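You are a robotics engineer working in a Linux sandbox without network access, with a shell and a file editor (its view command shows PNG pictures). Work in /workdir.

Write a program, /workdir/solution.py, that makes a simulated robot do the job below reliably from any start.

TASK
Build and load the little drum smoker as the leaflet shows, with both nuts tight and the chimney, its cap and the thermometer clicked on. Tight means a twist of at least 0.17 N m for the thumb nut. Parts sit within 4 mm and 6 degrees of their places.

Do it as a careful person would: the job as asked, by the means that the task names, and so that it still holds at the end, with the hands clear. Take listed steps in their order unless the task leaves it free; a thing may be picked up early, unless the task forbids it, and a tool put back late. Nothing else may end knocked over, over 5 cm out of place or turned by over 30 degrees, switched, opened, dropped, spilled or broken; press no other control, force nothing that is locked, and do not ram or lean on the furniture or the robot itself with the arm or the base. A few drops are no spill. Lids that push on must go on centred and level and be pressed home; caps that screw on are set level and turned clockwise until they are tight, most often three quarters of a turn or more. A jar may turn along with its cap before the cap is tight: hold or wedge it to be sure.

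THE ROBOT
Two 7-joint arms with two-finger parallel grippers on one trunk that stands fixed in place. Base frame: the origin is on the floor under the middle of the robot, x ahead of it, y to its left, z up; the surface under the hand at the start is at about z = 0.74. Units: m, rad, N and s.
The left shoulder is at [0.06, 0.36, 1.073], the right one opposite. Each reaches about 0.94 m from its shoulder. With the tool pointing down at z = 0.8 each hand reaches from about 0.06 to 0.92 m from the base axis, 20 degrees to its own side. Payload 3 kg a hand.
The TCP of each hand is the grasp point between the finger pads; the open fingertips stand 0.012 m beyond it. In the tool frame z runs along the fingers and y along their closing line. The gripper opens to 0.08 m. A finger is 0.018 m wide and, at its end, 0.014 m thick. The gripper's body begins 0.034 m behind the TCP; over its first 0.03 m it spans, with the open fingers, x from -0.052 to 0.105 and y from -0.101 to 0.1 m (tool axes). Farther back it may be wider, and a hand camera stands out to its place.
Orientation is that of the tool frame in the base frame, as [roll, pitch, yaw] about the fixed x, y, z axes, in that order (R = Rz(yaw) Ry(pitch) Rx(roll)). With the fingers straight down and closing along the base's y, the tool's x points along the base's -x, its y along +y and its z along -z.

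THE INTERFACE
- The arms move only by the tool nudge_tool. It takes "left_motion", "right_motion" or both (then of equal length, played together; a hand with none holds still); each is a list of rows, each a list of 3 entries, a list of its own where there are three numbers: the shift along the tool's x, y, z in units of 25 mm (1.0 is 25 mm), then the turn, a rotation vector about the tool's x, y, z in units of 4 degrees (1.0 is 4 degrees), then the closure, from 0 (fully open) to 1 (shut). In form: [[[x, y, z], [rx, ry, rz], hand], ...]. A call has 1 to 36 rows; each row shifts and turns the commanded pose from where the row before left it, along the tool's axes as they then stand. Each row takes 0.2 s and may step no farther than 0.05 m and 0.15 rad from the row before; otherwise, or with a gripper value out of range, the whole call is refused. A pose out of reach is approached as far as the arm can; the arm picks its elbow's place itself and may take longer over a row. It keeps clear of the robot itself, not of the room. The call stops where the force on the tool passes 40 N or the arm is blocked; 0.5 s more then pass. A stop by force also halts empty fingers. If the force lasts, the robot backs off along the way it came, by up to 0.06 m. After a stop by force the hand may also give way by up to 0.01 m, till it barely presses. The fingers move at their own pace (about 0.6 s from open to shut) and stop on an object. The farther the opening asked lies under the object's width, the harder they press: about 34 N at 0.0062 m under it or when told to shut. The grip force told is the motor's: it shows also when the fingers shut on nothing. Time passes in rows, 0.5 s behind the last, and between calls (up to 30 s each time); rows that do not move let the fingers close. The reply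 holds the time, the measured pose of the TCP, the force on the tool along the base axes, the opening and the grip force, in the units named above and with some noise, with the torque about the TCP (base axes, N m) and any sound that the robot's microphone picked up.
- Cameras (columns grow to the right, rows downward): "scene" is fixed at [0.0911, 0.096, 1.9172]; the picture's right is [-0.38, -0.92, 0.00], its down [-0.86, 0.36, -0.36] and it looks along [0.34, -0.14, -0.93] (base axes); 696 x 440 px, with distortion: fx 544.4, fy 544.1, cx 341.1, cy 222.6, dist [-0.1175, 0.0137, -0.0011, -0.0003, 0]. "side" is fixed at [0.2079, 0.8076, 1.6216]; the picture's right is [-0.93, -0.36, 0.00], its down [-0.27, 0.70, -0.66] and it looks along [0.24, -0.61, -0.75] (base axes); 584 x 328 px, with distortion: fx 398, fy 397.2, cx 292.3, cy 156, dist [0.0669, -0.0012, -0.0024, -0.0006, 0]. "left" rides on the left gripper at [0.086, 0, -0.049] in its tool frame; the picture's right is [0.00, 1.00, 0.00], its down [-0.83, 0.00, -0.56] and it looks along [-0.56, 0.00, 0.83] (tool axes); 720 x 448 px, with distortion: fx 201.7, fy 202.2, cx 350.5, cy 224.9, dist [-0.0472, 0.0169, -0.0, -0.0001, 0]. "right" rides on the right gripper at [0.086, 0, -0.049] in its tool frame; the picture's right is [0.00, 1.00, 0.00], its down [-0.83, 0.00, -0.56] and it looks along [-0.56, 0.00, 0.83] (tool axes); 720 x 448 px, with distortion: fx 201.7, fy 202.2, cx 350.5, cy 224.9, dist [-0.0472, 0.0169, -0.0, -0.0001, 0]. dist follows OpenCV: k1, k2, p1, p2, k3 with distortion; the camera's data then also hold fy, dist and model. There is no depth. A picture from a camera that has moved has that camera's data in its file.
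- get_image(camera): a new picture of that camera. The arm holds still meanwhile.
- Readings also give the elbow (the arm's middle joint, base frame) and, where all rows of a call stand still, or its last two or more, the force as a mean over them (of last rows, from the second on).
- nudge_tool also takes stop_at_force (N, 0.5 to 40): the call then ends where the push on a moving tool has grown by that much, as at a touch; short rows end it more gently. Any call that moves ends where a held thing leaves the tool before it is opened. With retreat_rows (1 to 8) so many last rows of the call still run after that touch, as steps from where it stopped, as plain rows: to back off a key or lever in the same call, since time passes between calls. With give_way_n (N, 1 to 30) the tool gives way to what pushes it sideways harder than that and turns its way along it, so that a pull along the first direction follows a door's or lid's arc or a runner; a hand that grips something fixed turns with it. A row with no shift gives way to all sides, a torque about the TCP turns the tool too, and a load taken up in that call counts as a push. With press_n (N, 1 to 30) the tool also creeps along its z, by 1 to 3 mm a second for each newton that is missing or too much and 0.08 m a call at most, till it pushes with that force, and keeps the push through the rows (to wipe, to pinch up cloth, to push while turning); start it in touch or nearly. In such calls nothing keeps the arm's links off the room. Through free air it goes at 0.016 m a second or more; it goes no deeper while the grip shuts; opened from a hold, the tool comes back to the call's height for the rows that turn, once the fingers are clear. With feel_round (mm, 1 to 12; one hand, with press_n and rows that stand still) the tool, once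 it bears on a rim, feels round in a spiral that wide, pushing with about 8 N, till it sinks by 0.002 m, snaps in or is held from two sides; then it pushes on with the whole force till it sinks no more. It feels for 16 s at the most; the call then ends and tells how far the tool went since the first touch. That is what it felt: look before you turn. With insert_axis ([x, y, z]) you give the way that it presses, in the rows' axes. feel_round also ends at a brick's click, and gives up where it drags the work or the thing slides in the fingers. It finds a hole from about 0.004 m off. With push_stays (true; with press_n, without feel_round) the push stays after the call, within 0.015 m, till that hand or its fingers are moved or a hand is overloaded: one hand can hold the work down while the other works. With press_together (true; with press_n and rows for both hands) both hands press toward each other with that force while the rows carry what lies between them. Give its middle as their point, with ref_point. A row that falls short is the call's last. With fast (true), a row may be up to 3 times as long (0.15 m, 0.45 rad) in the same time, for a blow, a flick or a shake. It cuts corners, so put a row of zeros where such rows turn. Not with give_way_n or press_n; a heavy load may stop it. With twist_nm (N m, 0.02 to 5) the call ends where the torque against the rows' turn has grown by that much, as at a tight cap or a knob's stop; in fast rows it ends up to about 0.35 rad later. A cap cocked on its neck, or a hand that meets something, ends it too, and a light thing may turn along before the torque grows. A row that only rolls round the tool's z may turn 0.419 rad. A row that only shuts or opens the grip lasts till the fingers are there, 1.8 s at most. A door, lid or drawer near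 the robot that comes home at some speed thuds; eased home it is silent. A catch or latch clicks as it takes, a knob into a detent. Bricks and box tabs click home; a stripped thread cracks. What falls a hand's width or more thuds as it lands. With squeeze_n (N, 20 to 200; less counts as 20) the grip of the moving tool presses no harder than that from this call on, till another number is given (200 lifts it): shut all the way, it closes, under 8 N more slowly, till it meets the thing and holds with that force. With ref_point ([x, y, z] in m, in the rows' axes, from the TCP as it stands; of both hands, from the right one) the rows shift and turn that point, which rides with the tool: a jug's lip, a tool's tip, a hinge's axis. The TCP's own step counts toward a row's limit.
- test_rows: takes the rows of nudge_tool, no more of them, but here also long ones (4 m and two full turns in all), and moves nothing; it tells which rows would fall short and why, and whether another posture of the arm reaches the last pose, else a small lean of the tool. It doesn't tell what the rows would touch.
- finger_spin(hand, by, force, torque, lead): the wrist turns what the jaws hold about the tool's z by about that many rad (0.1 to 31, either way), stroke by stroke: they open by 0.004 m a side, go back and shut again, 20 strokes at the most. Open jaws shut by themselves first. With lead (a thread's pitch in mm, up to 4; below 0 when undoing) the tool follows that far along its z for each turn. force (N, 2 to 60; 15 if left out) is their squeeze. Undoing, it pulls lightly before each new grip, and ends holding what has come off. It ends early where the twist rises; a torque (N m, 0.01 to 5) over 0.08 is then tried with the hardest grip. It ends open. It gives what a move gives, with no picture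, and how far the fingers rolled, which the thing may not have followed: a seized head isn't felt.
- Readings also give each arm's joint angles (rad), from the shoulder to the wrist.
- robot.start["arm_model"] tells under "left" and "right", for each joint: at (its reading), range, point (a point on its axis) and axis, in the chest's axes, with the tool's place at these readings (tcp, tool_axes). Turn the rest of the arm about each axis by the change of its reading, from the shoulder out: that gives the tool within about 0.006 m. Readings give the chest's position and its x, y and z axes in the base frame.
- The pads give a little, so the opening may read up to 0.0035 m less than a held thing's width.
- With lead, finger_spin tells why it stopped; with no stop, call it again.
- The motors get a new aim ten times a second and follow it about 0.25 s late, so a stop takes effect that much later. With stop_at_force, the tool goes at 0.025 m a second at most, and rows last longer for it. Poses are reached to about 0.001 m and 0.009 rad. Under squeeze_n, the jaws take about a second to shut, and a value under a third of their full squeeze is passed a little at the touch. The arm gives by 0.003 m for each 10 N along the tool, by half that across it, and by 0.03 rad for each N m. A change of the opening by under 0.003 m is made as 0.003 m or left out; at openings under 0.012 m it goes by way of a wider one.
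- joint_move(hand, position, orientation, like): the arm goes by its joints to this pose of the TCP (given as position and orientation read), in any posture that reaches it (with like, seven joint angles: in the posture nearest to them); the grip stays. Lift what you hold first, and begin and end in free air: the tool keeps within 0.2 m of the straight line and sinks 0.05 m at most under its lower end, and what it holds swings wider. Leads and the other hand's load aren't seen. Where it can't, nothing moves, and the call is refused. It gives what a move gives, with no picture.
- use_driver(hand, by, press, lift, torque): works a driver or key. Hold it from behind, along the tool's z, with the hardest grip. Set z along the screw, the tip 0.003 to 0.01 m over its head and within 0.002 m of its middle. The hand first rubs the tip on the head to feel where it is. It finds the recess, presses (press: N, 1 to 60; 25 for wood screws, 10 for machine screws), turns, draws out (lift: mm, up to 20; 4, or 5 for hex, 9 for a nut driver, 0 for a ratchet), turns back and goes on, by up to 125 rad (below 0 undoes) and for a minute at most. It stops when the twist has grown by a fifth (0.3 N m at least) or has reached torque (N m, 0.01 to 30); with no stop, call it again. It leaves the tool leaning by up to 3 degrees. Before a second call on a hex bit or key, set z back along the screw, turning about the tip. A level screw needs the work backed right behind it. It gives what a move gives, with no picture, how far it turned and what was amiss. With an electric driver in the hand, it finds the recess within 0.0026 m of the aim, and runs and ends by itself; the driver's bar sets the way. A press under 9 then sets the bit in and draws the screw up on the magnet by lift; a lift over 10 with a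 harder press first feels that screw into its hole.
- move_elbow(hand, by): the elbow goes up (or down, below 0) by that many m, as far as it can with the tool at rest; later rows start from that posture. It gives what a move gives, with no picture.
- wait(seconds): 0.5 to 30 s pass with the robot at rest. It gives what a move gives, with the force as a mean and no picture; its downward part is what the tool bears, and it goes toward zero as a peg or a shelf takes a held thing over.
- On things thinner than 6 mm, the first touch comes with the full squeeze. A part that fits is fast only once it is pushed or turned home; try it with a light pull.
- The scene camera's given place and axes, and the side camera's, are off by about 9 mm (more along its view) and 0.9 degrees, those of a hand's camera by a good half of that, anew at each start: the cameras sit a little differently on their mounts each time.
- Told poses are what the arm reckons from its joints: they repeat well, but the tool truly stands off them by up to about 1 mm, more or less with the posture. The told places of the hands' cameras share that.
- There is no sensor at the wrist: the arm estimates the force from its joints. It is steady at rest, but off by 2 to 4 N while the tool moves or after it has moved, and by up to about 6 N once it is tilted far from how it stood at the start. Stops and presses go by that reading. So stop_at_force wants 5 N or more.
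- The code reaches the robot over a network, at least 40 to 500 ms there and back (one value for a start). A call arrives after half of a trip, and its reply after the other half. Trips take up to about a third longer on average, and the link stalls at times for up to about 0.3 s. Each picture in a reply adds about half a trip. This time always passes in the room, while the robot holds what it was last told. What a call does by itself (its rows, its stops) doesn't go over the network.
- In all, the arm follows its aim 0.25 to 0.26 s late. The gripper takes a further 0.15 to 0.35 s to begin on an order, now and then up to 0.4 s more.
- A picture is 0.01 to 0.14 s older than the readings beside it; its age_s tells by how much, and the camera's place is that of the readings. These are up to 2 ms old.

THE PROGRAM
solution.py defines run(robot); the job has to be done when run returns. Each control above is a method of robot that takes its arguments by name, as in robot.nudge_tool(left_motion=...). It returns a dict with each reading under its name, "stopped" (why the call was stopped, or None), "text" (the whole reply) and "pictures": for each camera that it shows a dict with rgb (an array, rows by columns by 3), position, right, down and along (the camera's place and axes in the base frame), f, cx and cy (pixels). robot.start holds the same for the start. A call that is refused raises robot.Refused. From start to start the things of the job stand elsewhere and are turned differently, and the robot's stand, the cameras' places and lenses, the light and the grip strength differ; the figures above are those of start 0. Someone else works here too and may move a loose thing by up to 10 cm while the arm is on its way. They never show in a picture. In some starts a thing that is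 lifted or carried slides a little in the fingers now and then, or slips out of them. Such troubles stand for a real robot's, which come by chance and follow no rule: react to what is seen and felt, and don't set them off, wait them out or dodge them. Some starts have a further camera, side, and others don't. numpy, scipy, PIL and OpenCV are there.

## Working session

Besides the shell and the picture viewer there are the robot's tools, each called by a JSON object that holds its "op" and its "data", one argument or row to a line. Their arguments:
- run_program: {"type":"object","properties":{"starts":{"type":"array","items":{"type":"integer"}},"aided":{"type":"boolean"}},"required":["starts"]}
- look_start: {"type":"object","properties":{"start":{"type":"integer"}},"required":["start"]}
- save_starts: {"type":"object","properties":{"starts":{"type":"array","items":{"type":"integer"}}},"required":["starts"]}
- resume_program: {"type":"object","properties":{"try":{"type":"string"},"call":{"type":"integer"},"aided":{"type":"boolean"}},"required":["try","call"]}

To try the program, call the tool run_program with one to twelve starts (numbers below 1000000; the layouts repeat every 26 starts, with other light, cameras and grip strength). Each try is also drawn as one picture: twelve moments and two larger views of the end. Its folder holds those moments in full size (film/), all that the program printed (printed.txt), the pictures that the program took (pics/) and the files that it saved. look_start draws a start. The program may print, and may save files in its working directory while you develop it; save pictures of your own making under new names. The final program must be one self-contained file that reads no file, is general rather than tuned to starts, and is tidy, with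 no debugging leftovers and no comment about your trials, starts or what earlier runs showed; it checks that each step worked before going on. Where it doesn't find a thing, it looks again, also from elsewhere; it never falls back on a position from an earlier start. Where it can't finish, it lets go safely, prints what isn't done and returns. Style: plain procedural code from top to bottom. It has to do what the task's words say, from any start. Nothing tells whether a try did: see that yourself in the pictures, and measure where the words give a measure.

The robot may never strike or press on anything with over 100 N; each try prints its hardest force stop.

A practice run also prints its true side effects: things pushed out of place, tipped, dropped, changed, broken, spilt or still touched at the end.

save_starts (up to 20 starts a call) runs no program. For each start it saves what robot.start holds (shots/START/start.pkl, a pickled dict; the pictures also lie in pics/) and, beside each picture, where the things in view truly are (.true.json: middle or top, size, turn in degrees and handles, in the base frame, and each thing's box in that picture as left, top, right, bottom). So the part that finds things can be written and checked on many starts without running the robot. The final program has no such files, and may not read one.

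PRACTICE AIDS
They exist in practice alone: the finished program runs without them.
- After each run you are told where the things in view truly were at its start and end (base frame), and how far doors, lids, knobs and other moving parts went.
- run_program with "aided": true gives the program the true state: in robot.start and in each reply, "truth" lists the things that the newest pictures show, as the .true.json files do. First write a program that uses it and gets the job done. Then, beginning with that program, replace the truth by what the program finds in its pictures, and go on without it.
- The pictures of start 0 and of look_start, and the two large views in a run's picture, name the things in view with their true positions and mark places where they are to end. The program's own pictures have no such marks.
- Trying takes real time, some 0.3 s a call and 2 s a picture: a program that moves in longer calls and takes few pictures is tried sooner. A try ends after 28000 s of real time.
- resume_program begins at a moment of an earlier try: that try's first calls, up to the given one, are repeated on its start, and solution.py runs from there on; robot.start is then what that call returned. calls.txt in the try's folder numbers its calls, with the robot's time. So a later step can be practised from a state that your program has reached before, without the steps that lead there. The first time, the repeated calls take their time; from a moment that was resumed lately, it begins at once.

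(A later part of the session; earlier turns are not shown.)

```bash
cd /workdir; for d in runs/039_start*; do echo "=== $d"; grep -E "^ *[0-9.]* *(survey|dry|test|!!|NO WAY|MISSING)" $d/log.txt | cut -c1-200 | head -60; done 2>&1 | head -150
```

```text
=== runs/039_start10
   dry basket r p0 s0.0/0.1 c5/5| / 
   dry chunk r p0 s0.0/0.0 c17/9| / 
   dry briquette r p0 s0.0/0.0 c15/2| / 
   dry briquette r p0 s0.3/1.1 c14/2| / 
   dry briquette r p0 s0.0/0.4 c14/2| / 
   dry briquette r p0 s0.0/0.5 c15/2| / 
   dry drum l p0 s0.1/0.1 c24/25| / 
   dry nut l p15 s4.4/1.3 c6/6| / 
   dry nut r p20 s1.7/1.7 c7/11| / 
!! The nuts stand against 9.00 and 9.00 N m, where the pads slide.
   dry rod l p90 s0.7/0.7 c8/12| / 
   dry rod l p90 s0.0/0.0 c11/14| / 
   dry hanger l p0 s0.3/0.3 c5/3| / 
   dry hanger l p0 s0.3/0.1 c5/3| / 
   dry hanger l p0 s0.3/0.0 c5/3| / 
   dry hanger l p0 s0.3/0.0 c5/3| / 
   dry lid r p0 s0.1/0.2 c25/25| / 
   dry thermometer l p0 s0.2/0.0 c8/13| / 
   dry chimney r p40 s4.5/3.3 c3/12| / r p40 s5.5/3.3 c3/12| / 
   dry cap r p0 s0.0/0.0 c3/6| / 
!! The smoker is built and loaded.
=== runs/039_start14
   dry basket r p0 s0.0/1.0 c4/5| / 
   dry chunk r p0 s0.1/0.9 c17/9| / 
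   dry briquette r p0 s0.6/0.3 c7/2| / 
   dry briquette r p0 s0.0/3.2 c15/2| / 
   dry briquette l p0 s0.6/0.2 c15/2| / 
   dry briquette r p0 s0.0/0.5 c14/2| / 
   dry drum l p0 s0.0/0.0 c25/25| / 
   dry nut l p15 s1.5/1.3 c6/6| / 
   dry nut r p15 s1.3/1.3 c7/6| / 
!! The nuts stand against 9.00 and 9.00 N m, where the pads slide.
   dry rod l p90 s0.7/1.0 c8/12| / 
   dry rod l p90 s0.0/0.2 c11/14| / 
   dry hanger l p0 s0.3/1.7 c4/3| / 
   dry hanger l p0 s0.3/1.0 c5/3| / 
   dry hanger l p0 s0.3/0.6 c4/3| / 
   dry hanger l p0 s0.3/0.3 c4/3| / 
   dry lid r p0 s0.3/1.7 c25/25| / 
   dry thermometer l p25 s2.2/2.1 c6/13| / 
   dry chimney r p45 s3.8/3.8 c1/12| / STOP r p90 s0.3/0.1 c14/14|r p40 s4.5/3.3 c4/12| / 
   dry cap r p0 s0.0/0.8 c3/6| / 
!! The smoker is built and loaded.
=== runs/039_start15
   dry basket r p0 s0.0/0.3 c5/5| / 
   dry chunk r p0 s0.0/0.2 c17/9| / 
   dry briquette r p0 s0.0/0.1 c14/2| / 
   dry briquette r p0 s0.4/1.9 c15/2| / 
   dry briquette r p0 s0.0/0.8 c15/2| / 
   dry briquette r p0 s0.0/0.4 c15/2| / 
   dry drum l p0 s0.1/0.1 c25/25| / 
   dry nut l p15 s1.4/1.3 c7/6| / 
   dry nut r p15 s1.2/1.3 c7/6| / 
!! The nuts stand against 9.00 and 9.00 N m, where the pads slide.
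   dry rod l p90 s0.7/1.8 c7/12| / 
   dry rod r p90 s0.0/0.0 c11/14| / 
   dry hanger l p12 s1.3/2.9 c5/3| / 
   dry hanger l p0 s0.4/2.5 c5/3| / 
   dry hanger l p0 s0.3/1.6 c5/3| / 
   dry hanger l p0 s0.3/0.9 c4/3| / 
   dry lid r p0 s0.5/0.5 c25/25| / 
   dry thermometer l p0 s0.0/1.3 c6/13| / 
   dry chimney r p45 s5.6/3.8 c4/12| / STOP r p90 s0.2/0.1 c15/14|r p40 s4.5/3.3 c4/12| / 
   dry cap r p0 s0.0/0.2 c4/6| / 
!! The smoker is built and loaded.
=== runs/039_start16
   dry basket r p8 s0.7/3.4 c4/5| / 
   dry chunk l p0 s0.9/0.0 c16/9| / 
   dry briquette r p8 s3.2/2.3 c5/2| / 
   dry briquette l p12 s2.9/1.3 c9/2| / 
   dry briquette l p0 s0.1/0.1 c15/2| / 
   dry briquette l p0 s1.1/0.4 c15/2| / 
   dry drum l p0 s0.1/0.0 c25/25| / 
   dry nut l p15 s2.3/1.3 c7/6| / 
   dry nut r p20 s1.9/1.7 c8/11| / 
!! The nuts stand against 9.00 and 9.00 N m, where the pads slide.
   dry rod l p90 s0.7/0.7 c8/12| / 
   dry rod l p90 s0.0/0.1 c11/14| / 
   dry hanger l p0 s0.2/0.2 c4/3| / 
   dry hanger l p0 s0.2/0.1 c4/3| / 
   dry hanger l p0 s0.2/0.1 c4/3| / 
   dry hanger l p0 s0.2/0.1 c4/3| / 
   dry lid r p12 s3.6/4.4 c25/25| / 
   dry thermometer l p12 s1.0/1.0 c6/13| / 
   dry chimney r p40 s4.9/3.4 c3/12| / r p40 s4.7/3.3 c3/12| / 
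   dry cap l p0 s0.1/0.5 c3/6| / 
!! The smoker is built and loaded.
=== runs/039_start18
   dry basket r p0 s0.2/2.4 c5/5| / 
   dry chunk r p0 s0.0/2.2 c16/9| / 
   dry briquette r p0 s1.4/1.0 c9/2| / 
   dry briquette r p12 s1.1/3.8 c15/2| / 
   dry briquette r p12 s1.3/3.3 c14/2| / 
   dry briquette r p0 s0.0/1.2 c14/2| / 
   dry drum l p0 s0.1/0.0 c25/25| / 
   dry nut l p15 s1.3/1.3 c7/6| / 
   dry nut r p15 s1.3/1.3 c7/6| / 
!! The nuts stand against 9.00 and 9.00 N m, where the pads slide.
   dry rod l p90 s0.7/0.7 c8/12| / 
   dry rod l p90 s0.0/0.0 c11/14| / 
   dry hanger l p0 s0.3/0.7 c4/3| / 
   dry hanger l p0 s0.2/0.4 c4/3| / 
   dry hanger l p0 s0.3/0.2 c4/3| / 
   dry hanger l p0 s0.3/0.1 c4/3| / 
   dry lid r p12 s2.8/2.3 c25/25| / 
   dry thermometer l p12 s1.4/1.0 c6/13| / 
   dry chimney r p40 s5.1/3.3 c4/12| / r p40 s4.6/3.3 c4/12| / 
   dry cap l p0 s0.3/1.3 c3/6| / 
!! The smoker is built and loaded.
=== runs/039_start19
   dry basket r p0 s0.1/0.1 c5/5| / 
   dry chunk r p0 s0.3/0.0 c16/9| / 
   dry briquette r p0 s0.2/0.0 c14/2| / 
   dry briquette r p0 s0.0/0.5 c14/2| / 
   dry briquette r p0 s0.0/0.1 c15/2| / 
   dry briquette r p0 s0.1/0.5 c15/2| / 
   dry drum l p0 s0.0/0.0 c25/25| / 
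   dry nut l p15 s1.8/1.3 c7/6| / 
   dry nut r p15 s1.3/1.3 c7/6| / 
!! The nuts stand against 9.00 and 9.00 N m, where the pads slide.
   dry rod l p90 s0.7/0.0 c8/7| / 
   dry rod l p90 s0.0/0.0 c11/14| / 
   dry hanger l p0 s0.3/0.1 c4/3| / 
   dry hanger l p0 s0.3/0.0 c4/3| / 
   dry hanger l p0 s0.3/0.0 c4/3| / 
   dry hanger l p0 s0.3/0.0 c5/3| / 
   dry lid r p0 s0.0/0.0 c25/25| / 
   dry thermometer l p0 s0.0/0.0 c2/13| / 
   dry chimney STOP r p90 s0.0/0.2 c7/7|r p40 s4.5/3.3 c4/12| / STOP r p90 s0.0/0.2 c7/7|r p40 s5.5/3.3 c4/12| / 
   dry cap r p0 s0.0/0.0 c3/6| / 
!! The smoker is built and loaded.
=== runs/039_start20
   dry basket r p0 s0.1/0.3 c5/5| / 
   dry chunk r p0 s0.0/0.2 c17/9| / 
   dry briquette r p0 s0.0/0.0 c9/2| / 
   dry briquette r p0 s0.0/0.9 c15/2| / 
   dry briquette r p0 s0.0/0.5 c14/2| / 
   dry briquette r p0 s0.0/0.7 c15/2| / 
   dry drum l p0 s0.1/0.0 c25/25| / 
   dry nut l p15 s1.3/1.3 c7/6| / 
   dry nut r p15 s1.3/1.3 c8/6| / 
!! The nuts stand against 9.00 and 9.00 N m, where the pads slide.
   dry rod l p90 s1.3/0.0 c6/14| / 
   dry rod l p90 s0.0/0.0 c11/14| / 
   dry hanger l p0 s0.3/0.0 c4/3| / 
   dry hanger l p0 s0.3/0.0 c5/3| / 
   dry hanger l p0 s0.3/0.0 c4/3| / 
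   dry hanger l p0 s0.3/0.0 c4/3| / 
   dry lid r p0 s1.0/0.7 c25/25| / 
```

```bash
cd /workdir; for d in runs/039_start20 runs/039_start22 runs/039_start23 runs/039_start25 runs/039_start4; do echo "=== $d"; grep -E "^ *[0-9.]* *(survey|dry|test|!!|NO WAY|MISSING)" $d/log.txt | cut -c1-200 | head -60; done 2>&1; head -40 runs/039_start4/log.txt | cut -c1-220
```

```text
=== runs/039_start20
   dry basket r p0 s0.1/0.3 c5/5| / 
   dry chunk r p0 s0.0/0.2 c17/9| / 
   dry briquette r p0 s0.0/0.0 c9/2| / 
   dry briquette r p0 s0.0/0.9 c15/2| / 
   dry briquette r p0 s0.0/0.5 c14/2| / 
   dry briquette r p0 s0.0/0.7 c15/2| / 
   dry drum l p0 s0.1/0.0 c25/25| / 
   dry nut l p15 s1.3/1.3 c7/6| / 
   dry nut r p15 s1.3/1.3 c8/6| / 
!! The nuts stand against 9.00 and 9.00 N m, where the pads slide.
   dry rod l p90 s1.3/0.0 c6/14| / 
   dry rod l p90 s0.0/0.0 c11/14| / 
   dry hanger l p0 s0.3/0.0 c4/3| / 
   dry hanger l p0 s0.3/0.0 c5/3| / 
   dry hanger l p0 s0.3/0.0 c4/3| / 
   dry hanger l p0 s0.3/0.0 c4/3| / 
   dry lid r p0 s1.0/0.7 c25/25| / 
   dry thermometer l p25 s3.1/2.1 c10/13| / 
   dry chimney STOP r p90 s0.2/0.2 c7/7|r p40 s4.8/3.4 c4/12| / l p40 s5.6/3.5 c7/7| / 
   dry cap r p0 s0.0/0.0 c3/6| / 
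!! The smoker is built and loaded.
=== runs/039_start22
   dry basket r p0 s1.9/0.1 c5/5| / 
   dry chunk r p0 s1.6/0.0 c17/9| / 
   dry briquette r p0 s0.0/0.0 c14/2| / 
   dry briquette r p0 s0.3/0.5 c14/2| / 
   dry briquette r p0 s0.0/0.0 c15/2| / 
   dry briquette r p0 s0.0/0.5 c15/2| / 
   dry drum l p0 s0.1/0.0 c25/25| / 
   dry nut l p15 s2.4/1.3 c6/6| / 
   dry nut r p15 s1.3/1.3 c7/6| / 
!! The nuts stand against 9.00 and 9.00 N m, where the pads slide.
   dry rod l p90 s0.7/0.0 c8/7| / 
   dry rod r p90 s0.0/0.0 c11/14| / 
   dry hanger l p0 s0.4/0.4 c5/3| / 
   dry hanger l p0 s0.4/0.2 c4/3| / 
   dry hanger l p0 s0.4/0.1 c4/3| / 
   dry hanger l p0 s0.4/0.0 c4/3| / 
   dry lid r p0 s0.0/0.0 c25/25| / 
   dry thermometer l p0 s0.1/0.0 c8/13| / 
   dry chimney r p45 s5.3/3.8 c3/12| / r p40 s4.3/3.3 c5/12| / 
   dry cap r p0 s0.0/0.0 c3/6| / 
!! The smoker is built and loaded.
=== runs/039_start23
   dry basket r p0 s3.4/1.4 c5/5| / 
   dry chunk l p0 s0.0/0.0 c16/9| / 
   dry briquette l p0 s0.0/0.0 c6/2| / 
   dry briquette l p0 s0.0/0.4 c13/2| / 
   dry briquette l p0 s0.0/0.1 c15/2| / 
   dry briquette l p0 s0.5/0.4 c15/2| / 
   dry drum l p0 s0.2/0.1 c25/25| / 
   dry nut l p15 s1.3/1.4 c7/6| / 
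   dry nut r p15 s1.4/1.3 c7/6| / 
!! The nuts stand against 9.00 and 9.00 N m, where the pads slide.
   dry rod l p90 s1.4/0.1 c7/7| / 
   dry rod l p90 s1.0/0.1 c8/14| / 
   dry hanger l p0 s0.2/0.0 c4/3| / 
   dry hanger l p0 s0.2/0.1 c4/3| / 
   dry hanger l p0 s0.2/0.1 c4/3| / 
   dry hanger l p0 s0.2/0.1 c4/3| / 
   dry lid r p0 s0.0/1.4 c25/25| / 
   dry thermometer l p35 s3.9/2.9 c4/13| / 
   dry chimney r p40 s4.8/3.3 c4/12| / r p40 s4.9/3.3 c4/12| / 
   dry cap l p0 s1.1/0.0 c3/6| / 
!! The smoker is built and loaded.
=== runs/039_start25
   dry basket r p0 s0.0/0.1 c5/5| / 
   dry chunk r p0 s1.2/0.0 c17/9| / 
   dry briquette r p0 s0.0/0.0 c3/2| / 
   dry briquette r p0 s0.1/0.4 c15/2| / 
   dry briquette r p0 s0.0/0.0 c15/2| / 
   dry briquette r p0 s0.0/0.5 c15/2| / 
   dry drum l p0 s0.4/0.3 c25/25| / 
   dry nut l p15 s1.5/1.3 c7/6| / 
   dry nut r p15 s1.3/1.3 c7/6| / 
!! The nuts stand against 9.00 and 9.00 N m, where the pads slide.
   dry rod l p90 s0.7/0.0 c7/7| / 
   dry rod r p90 s0.0/0.0 c11/14| / 
   dry hanger l p0 s0.4/0.4 c4/3| / 
   dry hanger l p0 s0.4/0.2 c5/3| / 
   dry hanger l p0 s0.4/0.1 c4/3| / 
   dry hanger l p0 s0.4/0.0 c4/3| / 
   dry lid r p0 s0.0/0.0 c25/25| / 
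   dry thermometer STOP l p90 s3.2/4.4 c2/2|l p45 s1.1/3.8 c6/13| / 
   dry chimney r p45 s3.9/3.8 c1/12| / STOP r p90 s0.2/0.8 c14/14|r p40 s4.2/3.3 c4/12| / 
   dry cap r p0 s0.0/0.0 c3/6| / 
!! The smoker is built and loaded.
=== runs/039_start4
   dry basket r p0 s0.2/0.1 c4/5| / 
   dry chunk r p0 s0.2/0.0 c17/9| / 
   dry briquette r p0 s0.3/0.0 c10/2| / 
   dry briquette r p0 s0.0/0.5 c14/2| / 
   dry briquette r p0 s0.0/0.1 c15/2| / 
   dry briquette r p0 s0.0/0.5 c15/2| / 
   dry drum l p0 s0.1/0.0 c25/25| / 
   dry nut l p15 s2.1/1.3 c7/6| / 
   dry nut r p15 s1.3/1.3 c7/6| / 
!! The nuts stand against 9.00 and 9.00 N m, where the pads slide.
   dry rod l p90 s0.7/0.0 c7/7| / 
   dry rod l p90 s0.0/0.0 c11/14| / 
   dry hanger l p0 s0.3/0.1 c4/3| / 
   dry hanger l p0 s0.3/0.0 c4/3| / 
   dry hanger l p0 s0.3/0.0 c4/3| / 
   dry hanger l p0 s0.3/0.0 c5/3| / 
   dry lid r p0 s0.7/0.4 c25/25| / 
   dry thermometer l p0 s0.0/0.0 c22/13| / 
58 test left hand would fall short: row 6, 7, 8 (row 6: the arm would meet the other arm; short by 0.044 m and 0.0 rad; another posture of the arm reaches the last pose)
59 test left hand would fall short: row 6, 7, 8 (row 6: the arm would meet the other arm; short by 0.044 m and 0.0 rad; another posture of the arm reaches the last pose)
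   dry chimney r p40 s4.4/3.4 c4/12| / l p45 s5.9/6.0 c3/10| / 
   dry cap r p0 s0.0/0.0 c3/6| / 
!! The smoker is built and loaded.
== 0 survey 
1 t2/4 l nudge 8  [ 659.8  468.2 1059.9] y-0 l0.2 F [ 1.4 -0.8 -0.7] Mz0.14 gap 80.0/0 q3 -0.2  
2 t6/5 r nudge 9  [544.5  -0.8 942.4] y-0 l0.1 F [ 0.   0.3 -0.3] Mz-0.10 gap 80.0/0 q3 0.4  
3 pic right
4 t10/3 r nudge 8  [563.4   0.4 961.8] y-60 l0.2 F [-0.8 -0.5 -0.8] Mz-0.07 gap 80.0/0 q3 0.2  
5 pic right
6 t15/6 r nudge 18  [614.1 -80.4 941. ] y80 l0.2 F [-0.6  0.8  1. ] Mz-0.01 gap 80.0/0 q3 0.5  
7 pic right
8 t18/4 r nudge 11  [ 634.  -109.4  982.4] y-0 l20.2 F [-0.1 -1.3  0.3] Mz-0.29 gap 80.0/0 q3 0.3  
9 pic right
10 t20/2 r nudge 4  [ 633.8 -269.7  981.6] y0 l19.9 F [-0.3  0.  -0.7] Mz0.01 gap 80.0/0 q3 0.2  
11 pic right
12 t22/2 r nudge 4  [ 613.  -420.3  982.5] y30 l20.0 F [0.7 0.5 0.3] Mz-0.03 gap 80.0/0 q3 0.2  
13 pic right
14 t25/3 r nudge 5  [ 425.  -419.8  981.8] y-0 l20.1 F [ 0.8 -0.3  1.4] Mz0.01 gap 80.0/0 q3 0.1  
15 pic right
16 t28/4 r nudge 4  [ 423.4 -261.4  982.9] y-0 l19.9 F [ 0.2 -1.   0.3] Mz-0.12 gap 80.0/0 q3 0.3  
17 pic right
18 t30/2 r nudge 4  [422.9 -99.1 982.3] y0 l20.1 F [ 0.4 -0.8 -0.1] Mz-0.06 gap 80.0/0 q3 0.5  
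19 pic right
20 t34/4 r nudge 10  [ 661.9 -466.3 1059.6] y0 l0.3 F [ 0.4 -1.   0.6] Mz-0.07 gap 80.0/0 q3 0.1  
21 t37/4 l nudge 12  [543.4   0.  943.1] y0 l0.2 F [1.5 0.  1.3] Mz0.21 gap 80.0/0 q3 0.2  
22 pic left
23 t40/2 l nudge 8  [564.9   0.2 961.6] y60 l0.2 F [ 0.4 -1.3  0.4] Mz0.18 gap 80.0/0 q3 0.0  
24 pic left
25 t44/5 l nudge 18  [613.   79.9 941.2] y-80 l0.3 F [ 0.7 -0.9  0.5] Mz0.29 gap 80.0/0 q3 0.3  
26 pic left
27 t48/4 l nudge 11  [633.6 109.8 982.8] y0 l20.1 F [ 0.7 -0.7  1.2] Mz0.18 gap 80.0/0 q3 0.1  
28 pic left
29 t50/2 l nudge 4  [634.2 270.9 981.3] y-0 l19.7 F [ 2.1 -1.7 -0.6] Mz0.07 gap 80.0/0 q3 0.0  
30 pic left
31 t52/3 l nudge 4  [613.5 420.4 982. ] y-30 l20.4 F [1.5 0.5 1.2] Mz0.27 gap 80.0/0 q3 -0.0  
32 pic left
33 t55/3 l nudge 5  [424.5 419.2 982.1] y-0 l20.0 F [ 1.2 -0.5  1.3] Mz0.04 gap 80.0/0 q3 -0.1  
34 pic left
35 t58/3 l nudge 4  [424.9 259.3 981.7] y-0 l20.1 F [2.1 0.1 0.3] Mz0.34 gap 80.0/0 q3 0.1  
36 pic left
37 t60/4 l nudge 4  [423.6 100.7 981.7] y-0 l19.5 F [ 1.8  0.1 -0.6] Mz0.19 gap 80.0/0 q3 0.3  
38 pic left
39 t64/4 l nudge 10  [ 659.6  466.4 1059.3] y0 l0.2 F [1.7 0.1 0.2] Mz0.29 gap 80.0/0 q3 -0.1  
```

```bash
cd /workdir; cat src/a_geom.py src/b_parts.py src/c_motion.py
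```

```text
"""Builds and loads the little drum smoker. Lengths are in mm, angles in degrees, poses are 4 x 4 matrices."""
import itertools
import time
from functools import lru_cache

import cv2
import numpy as np
from scipy import ndimage
from scipy.spatial import KDTree
from scipy.spatial.transform import Rotation

X, Y, Z = np.eye(3)


# ---------------------------------------------------------------- poses

def pose(place=(0, 0, 0), turn=(0, 0, 0)):
    """The pose with this place and this rotation vector."""
    T = np.eye(4)
    T[:3, :3] = Rotation.from_rotvec(np.array(turn, float), degrees=True).as_matrix()
    T[:3, 3] = place
    return T


def shift(x=0.0, y=0.0, z=0.0):
    return pose((x, y, z))


def spin(angle, axis=Z):
    return pose(turn=angle * axis)


def inv(T):
    return np.linalg.inv(T)


def apply(T, points):
    return np.asarray(points, float) @ T[:3, :3].T + T[:3, 3]


def unit(v):
    return v / np.maximum(np.linalg.norm(v, axis=-1, keepdims=True), 1e-9)


def rotvec(T):
    return Rotation.from_matrix(T[:3, :3]).as_rotvec(degrees=True)


def nudged(T, step):
    """T shifted by step[:3] and turned about its own origin by step[3:], both in the outer axes."""
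    out = pose(turn=step[3:]) @ T
    out[:3, 3] = T[:3, 3] + step[:3]
    return out


def apart(A, B):
    """The step that nudges pose A onto pose B."""
    return np.r_[B[:3, 3] - A[:3, 3], rotvec(B @ inv(A))]


def heading(v):
    return np.degrees(np.arctan2(v[1], v[0]))


def angle(a, b):
    return np.degrees(np.arccos(np.clip(unit(a) @ unit(b), -1, 1)))


def wrap(a, period=360):
    return (a + period / 2) % period - period / 2


# ---------------------------------------------------------------- solids

def lathe(profile, x=0.0, y=0.0):
    """A solid of revolution about an upright axis; the profile lists (radius, height)."""
    return dict(profile=np.array(profile, float), at=np.array([x, y, 0.0]))


def post(radius, low, high, x=0.0, y=0.0):
    return lathe([(0, low), (radius, low), (radius, high), (0, high)], x, y)


def tube(inner, outer, low, high, x=0.0, y=0.0):
    return lathe([(inner, low), (outer, low), (outer, high), (inner, high), (inner, low)], x, y)


def box(xs, ys, zs):
    return dict(low=np.min([xs, ys, zs], 1).astype(float), high=np.max([xs, ys, zs], 1).astype(float))


def first_hit(solids, origins, rays, skip=0.8):
    """How far each ray runs, beyond skip, before it meets a solid, and which solid that is."""
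    origins = np.broadcast_to(origins, rays.shape)
    rays = np.where(np.abs(rays) < 1e-9, 1e-9, rays)
    runs = []
    for solid in solids:
        if 'low' in solid:
            a, b = (solid['low'] - origins) / rays, (solid['high'] - origins) / rays
            near, far = np.minimum(a, b).max(1), np.maximum(a, b).min(1)
            runs.append(np.where((far > near + 1e-3) & (far > skip), np.maximum(near, skip), np.inf))
            continue
        (r0, z0), (r1, z1) = solid['profile'][:-1].T, solid['profile'][1:].T
        (px, py, pz), (dx, dy, dz) = (origins - solid['at']).T[..., None], rays.T[..., None]
        flat = z0 == z1
        slope = (r1 - r0) / np.where(flat, 1, z1 - z0)
        radius = r0 + slope * (pz - z0)
        a = dx * dx + dy * dy - (slope * dz) ** 2 + 1e-12
        b = px * dx + py * dy - radius * slope * dz
        root = b * b - a * (px * px + py * py - radius ** 2)
        t = (-b + np.sqrt(np.abs(root)) * np.array([-1, 1])[:, None, None]) / a
        t = np.where(flat, (z0 - pz) / dz, t)
        r, z = np.hypot(px + t * dx, py + t * dy), pz + t * dz
        met = np.where(flat, (r - r0) * (r - r1) < 0, (root > 0) & ((z - z0) * (z - z1) < 0)) & (t > skip)
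        runs.append(np.where(met, t, np.inf).min((0, 2)))
    return np.min(runs, 0), np.argmin(runs, 0)


def edges(solids, eye, step):
    """Points on the edges of the solids as seen from eye, their tangents, and which lie on an outline."""
    points, tangents, outline = [], [], []

    def line(a, b, is_outline):
        n = max(1, int(np.linalg.norm(b - a) / step))
        points.append(a + np.outer((np.arange(n) + 0.5) / n, b - a))
        tangents.append(np.tile(unit(b - a), (n, 1)))
        outline.append(np.full(n, is_outline))

    for solid in solids:
        if 'low' in solid:
            ends = solid['low'], solid['high']
            facing = eye < ends[0], eye > ends[1]
            for k, i, j in (0, 1, 2), (1, 2, 0), (2, 0, 1):
                for m, n in (0, 0), (0, 1), (1, 0), (1, 1):
                    if facing[m][i] or facing[n][j]:
                        a, b = ends[0].copy(), ends[1].copy()
                        a[i] = b[i] = ends[m][i]
                        a[j] = b[j] = ends[n][j]
                        line(a, b, facing[m][i] != facing[n][j])
            continue
        profile, seen_from = solid['profile'], eye - solid['at']
        far, side = np.hypot(*seen_from[:2]) + 1e-9, np.arctan2(seen_from[1], seen_from[0])
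        dr, dz = np.diff(profile, axis=0).T
        limit = dz * profile[:-1, 0] + dr * (seen_from[2] - profile[:-1, 1])
        for i, (r, z) in enumerate(profile[:-1]):
            if r > 0:
                n = max(10, int(2 * np.pi * r / step))
                phi = np.arange(n) * 2 * np.pi / n
                here, before = (dz[k] * far * np.cos(phi - side) > limit[k] for k in (i, i - 1))
                sharp = angle(np.r_[dr[i], dz[i]], np.r_[dr[i - 1], dz[i - 1]]) > 55
                shown = here | before if sharp else here != before
                phi, n = phi[shown], shown.sum()
                points.append(solid['at'] + np.c_[r * np.cos(phi), r * np.sin(phi), np.full(n, z)])
                tangents.append(np.c_[-np.sin(phi), np.cos(phi), np.zeros(n)])
                outline.append((here != before)[shown])
            if dz[i] > step / 2 and abs(limit[i]) < dz[i] * far:
                for phi in side + np.array([-1, 1]) * np.arccos(limit[i] / (dz[i] * far)):
                    out = np.array([np.cos(phi), np.sin(phi), 0])
                    line(*(solid['at'] + out * r + Z * z for r, z in profile[i:i + 2]), True)
    return np.vstack(points), np.vstack(tangents), np.concatenate(outline)


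def skin(solid, step):
    """Points all over the surface of a solid, at most step apart."""
    def spread(a, b):
        return np.linspace(a, b, int(np.linalg.norm(b - a) / step) + 2)

    if 'low' in solid:
        points = np.stack(np.meshgrid(*map(spread, solid['low'], solid['high'])), -1).reshape(-1, 3)
        return points[((points == solid['low']) | (points == solid['high'])).any(1)]
    rings = np.vstack([spread(a, b) for a, b in zip(solid['profile'], solid['profile'][1:])])
    turns = [spread(0, 2 * np.pi * r)[1:] / max(r, 1e-9) for r, _ in rings]
    return solid['at'] + np.vstack([np.c_[r * np.cos(phi), r * np.sin(phi), np.full(len(phi), z)]
                                    for (r, z), phi in zip(rings, turns)])


def distance(solids, points):
    """How near the nearest point comes to the solids."""
    least = np.inf
    for solid in solids:
        if 'low' in solid:
            beyond = np.maximum(solid['low'] - points, points - solid['high'])
            each = np.linalg.norm(np.maximum(beyond, 0), axis=1) + np.minimum(beyond.max(1), 0)
        else:
            x, y, z = (points - solid['at']).T
            side, out = np.diff(solid['profile'], axis=0), np.c_[np.hypot(x, y), z][:, None] - solid['profile'][:-1]
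            along = np.clip((out * side).sum(2) / (side * side).sum(1), 0, 1)
            each = np.linalg.norm(out - along[..., None] * side, axis=2)
        least = min(least, each.min(initial=np.inf))
    return least


def model(solids, step=4.0):
    """The solids with points on their surface and a ball around them."""
    cloud = np.vstack([skin(solid, step) for solid in solids])
    middle = (cloud.min(0) + cloud.max(0)) / 2
    return dict(solids=solids, cloud=cloud, middle=middle, radius=np.linalg.norm(cloud - middle, axis=1).max())


# ---------------------------------------------------------------- the kit
# Most parts have their origin in the middle of their foot. On the smoker, x runs toward the right ear.

def both(make):
    return [make(-1), make(1)]


def ears(start, low):
    return both(lambda s: box((s * start, s * 132), (-15, 15), (low, low + 3)))


def saddle(s, y):
    xs = s * 54, s * 66
    return [box(xs, (y - 7.4, y + 7.4), (94.5, 97))] + both(lambda t: box(xs, (y + t * 7.4, y + t * 9.7), (94.5, 106)))


PEGS = (42, 0), (0, 42), (-42, 0), (0, -42)
MAT_THICKNESS = 12
SHAPES = {
    'base': [lathe([(0, 24), (71.5, 24), (71.5, 67), (80, 67), (80, 70), (69, 70), (69, 28), (0, 28)])]
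    + ears(79, 67) + both(lambda s: post(2.8, 70, 87.5, s * 116)),
    'basket': [lathe([(0, 0), (66, 0), (66, 20), (64, 20), (64, 3), (18, 3), (18, 11), (15.5, 11), (15.5, 3), (0, 3)])]
    + [lathe([(0, 3), (3.7, 3), (3.7, 14), (1.2, 21), (0, 21)], *at) for at in PEGS],
    'briquette': [lathe([(6.6, 0), (14.7, 0), (16.3, 1.6), (16.3, 33), (13.9, 34.6), (6.6, 34.6), (6.6, 0)])],
    'chunk': [lathe([(0, 0), (12.7, 0), (13.9, 1.2), (13.9, 37.2), (12, 38.4), (0, 38.4)])],
    'drum': [tube(72.5, 75, 0, 120)] + ears(74, 0) + both(lambda s: post(4, 2.9, 3.05, s * 116))
    + [solid for s in (-1, 1) for y in (-24, 24) for solid in saddle(s, y)],
    'nut': [lathe([(0, 0), (7.6, 0), (7.6, 8.5), (11.3, 8.5), (12.4, 9.6), (12.4, 21.2), (10, 22.7), (0, 22.7)])],
    'rod': [post(5, -65, 65)],
    'hanger': [lathe([(0, -85), (5, -83.7), (8.7, -80), (10, -74.7), (10, -22.7), (8.7, -17.7), (5, -13.7), (0, -12.4)]),
               box((-5.9, 5.9), (-6.7, 6.7), (1.8, 17.3)), box((-5.7, 5.7), (-32.7, 32.7), (0, 1.8))]
    + both(lambda s: box((-5.7, 5.7), (s * 30, s * 32.7), (-4.5, 0))),
    'lid': [lathe([(0, 0), (79.5, 0), (79.5, 10), (75, 12), (75, 30), (68, 38), (6, 38), (6, 49), (13, 49), (13, 66),
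                   (0, 66)]), tube(3, 8, 38, 58, -46), post(12, 38, 48, 45)],
    'thermometer': [lathe([(0, 0), (0.6, 0), (2.4, 3.8), (2.4, 19), (5.1, 19), (5.1, 26), (16.6, 26), (17.8, 27.2),
                           (17.8, 37.2), (16, 38.4), (0, 38.4)])],
    'chimney': [lathe([(13.5, 0), (14.6, 0), (14.6, 46.9), (12.9, 48), (11.8, 48), (11.8, 1.1), (13.5, 0)])],
    'cap': [lathe([(0, 0), (18.1, 0), (18.1, 13.3), (16, 14.7), (13.5, 17), (10, 18.4), (5, 19.5), (0, 20)])],
    'rack': both(lambda s: box((s * 19.7, s * 28.2), (-94.5, 94.5), (88, 97.5)))
    + both(lambda s: box((-28.2, 28.2), (s * 85, s * 94.5), (0, 88))),
    'rests': both(lambda s: box((s * 46, s * 54), (-10, 10), (0, 16))),
    'block': [box((-14, 14), (-14, 14), (0, 23.5))],
    'mat': [box((-448.5, 448.5), (-176.5, 176.5), (-MAT_THICKNESS, 0))],
    'leaflet': [box((-204, 204), (0, 1), (0, 292))],
}
MODELS = {kind: model(solids, 12 if kind in ('mat', 'leaflet') else 4) for kind, solids in SHAPES.items()}
# Colours are log(red / green), log(blue / green) and log brightness, each less that of the mat.
STEEL, BLACK, WOOD, RED = (0.12, 0.17, 0.25), (0.15, 0.15, -1.05), (0.37, -0.25, 0.05), (0.9, -0.05, -1.0)
COLOURS = dict(basket=STEEL, rod=STEEL, chimney=STEEL, thermometer=STEEL, briquette=BLACK, lid=BLACK,
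               drum=RED, hanger=RED, chunk=(0.36, -0.15, -0.85), nut=(0.35, -1.0, -0.5), cap=(0.7, -0.47, -0.2))
PALM = [box((-19, 19), (-101, 101), (-34.4, -100)), box((-28, 36), (-98, 98), (-42, -100)),
        box((-52, 0), (-19, 19), (-42.7, -100))]
WRIST = model([box((86, 100), (-14, 14), (-46.5, -100)), box((72, 105), (-14, 14), (-53, -100)),
               box((36, 110), (-14, 14), (-61, -100)), box((-48, 48), (-48, 48), (-100, -300))], 25)


@lru_cache(None)
def jaws(width):
    """The gripper, opened to this width, in the tool's axes."""
    steps = (9.5, 14, (12.3, -4)), (12, 20, (-4, -14)), (14, 26, (-14, -24)), (15, 32, (-24, -35))
    return model(PALM + [box((-half, half), (s * width / 2, s * (width / 2 + out)), zs)
                         for half, out, zs in steps for s in (-1, 1)], 15)


def thing(kind, T):
    return dict(MODELS[kind], kind=kind, pose=T)


def centre(part):
    return apply(part['pose'], part['middle'])


def lean(T):
    return angle(T[:3, 2], Z)


# ---------------------------------------------------------------- moving

HANDS = 'left', 'right'
SHOULDER = dict(left=np.array([60, 360, 1073]), right=np.array([60, -360, 1073]))
MID_YAW = dict(left=-45, right=45)
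DOWN = spin(180, Y)
CAMERA = pose((86.15, 0, -48.65), -34.2 * Y) @ spin(90)

now = {}
bias = dict(left=np.zeros(6), right=np.zeros(6))
opening = dict(left=80, right=80)
sounds = []


class Trouble(Exception):
    """A step did not go as planned."""


def call(control, **arguments):
    try:
        now['reading'] = reply = getattr(now['robot'], control)(**arguments)
    except now['robot'].Refused as refusal:
        raise Trouble(f'the robot refused: {refusal}')
    if reply.get('heard'):
        sounds.append(str(reply['heard']))
    return reply


def told_tool(hand):
    T = shift(*np.multiply(now['reading'][hand + '_position'], 1000))
    T[:3, :3] = Rotation.from_euler('xyz', now['reading'][hand + '_orientation']).as_matrix()
    return T


def tool(hand):
    return nudged(told_tool(hand), bias[hand])


def gap(hand):
    return 1000 * now['reading'][hand + '_finger_gap']


def arm_twist(hand):
    """How far the upper arm has rolled, in rad."""
    return abs(now['reading'][hand + '_joint angles'][2])


def pointing(place, yaw=0.0, pitch=0.0):
    """The tool pointing down. At yaw 0 its camera is on the robot's side; pitch lowers the camera."""
    return pose(place, yaw * Z) @ spin(-pitch, Y) @ DOWN


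def raised(T, height):
    return shift(z=height) @ T


def wrist_yaw(hand, T):
    """The yaw of the tool, counted within the range that the last joint has at this place."""
    _, _, z, w = Rotation.from_matrix((T @ DOWN)[:3, :3]).as_quat()
    middle = heading(T[:3, 3] - SHOULDER[hand]) + MID_YAW[hand]
    return middle + wrap(2 * heading((w, z)) - middle)


def way(hand, start, goals, step, turn):
    """The poses on straight lines through the goals, at most step and turn apart."""
    poses = []
    for goal in goals:
        yaw = wrist_yaw(hand, goal) - wrist_yaw(hand, start)
        yaw = wrap(yaw) if abs(wrap(yaw)) < 25 else yaw
        lean = rotvec(spin(-yaw) @ goal @ inv(start))
        move = goal[:3, 3] - start[:3, 3]
        n = int(max(np.linalg.norm(move) / step, np.hypot(yaw, np.linalg.norm(lean)) / turn) + 1)
        for part in np.arange(1, n + 1) / n:
            T = spin(part * yaw) @ pose(turn=part * lean) @ start
            T[:3, 3] = start[:3, 3] + part * move
            poses.append(T)
        start = goal
    return poses


def rows(hand, poses, start=None):
    steps = [inv(a) @ b for a, b in zip([tool(hand) if start is None else start] + poses, poses)]
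    return [[(T[:3, 3] / 25).tolist(), (rotvec(T) / 4).tolist(), 1 - opening[hand] / 80] for T in steps]


def play(hand, poses, **options):
    """Runs the tool through the poses and tells whether something stopped it."""
    motion = rows(hand, poses)
    for first in range(0, len(motion), 36):
        if call('nudge_tool', **{hand + '_motion': motion[first:first + 36]}, **options)['stopped']:
            return True
    return False


def miss(hand, goal):
    step = apart(tool(hand), goal)
    return np.linalg.norm(step[:3]) + np.linalg.norm(step[3:])


def move(hand, *goals, step=45, turn=8, within=6.0, **options):
    if play(hand, way(hand, tool(hand), goals, step, turn), **options):
        raise Trouble(f'the {hand} hand was stopped on its way')
    for _ in range(2):
        if within < miss(hand, goals[-1]) < 25:
            play(hand, way(hand, tool(hand), goals[-1:], 10, 3))
    if miss(hand, goals[-1]) > max(within, 6):
        raise Trouble(f'the {hand} hand fell short')


def feel(hand, *goals, step=3, force=6):
    """Goes slowly through the goals and tells whether it touched something."""
    return play(hand, way(hand, tool(hand), goals, step, 2), stop_at_force=force)


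def press(hand, force, **options):
    """Pushes straight down with this force."""
    play(hand, [tool(hand)] * 5, press_n=force, insert_axis=(-tool(hand)[2, :3]).tolist(), **options)


def reaches(hand, *goals):
    poses = way(hand, tool(hand), goals, 250, 45)
    try:
        reply = now['robot'].test_rows(**{hand + '_motion': rows(hand, poses)})
    except now['robot'].Refused:
        return False
    return not any('fall short' in name for name in reply)
```

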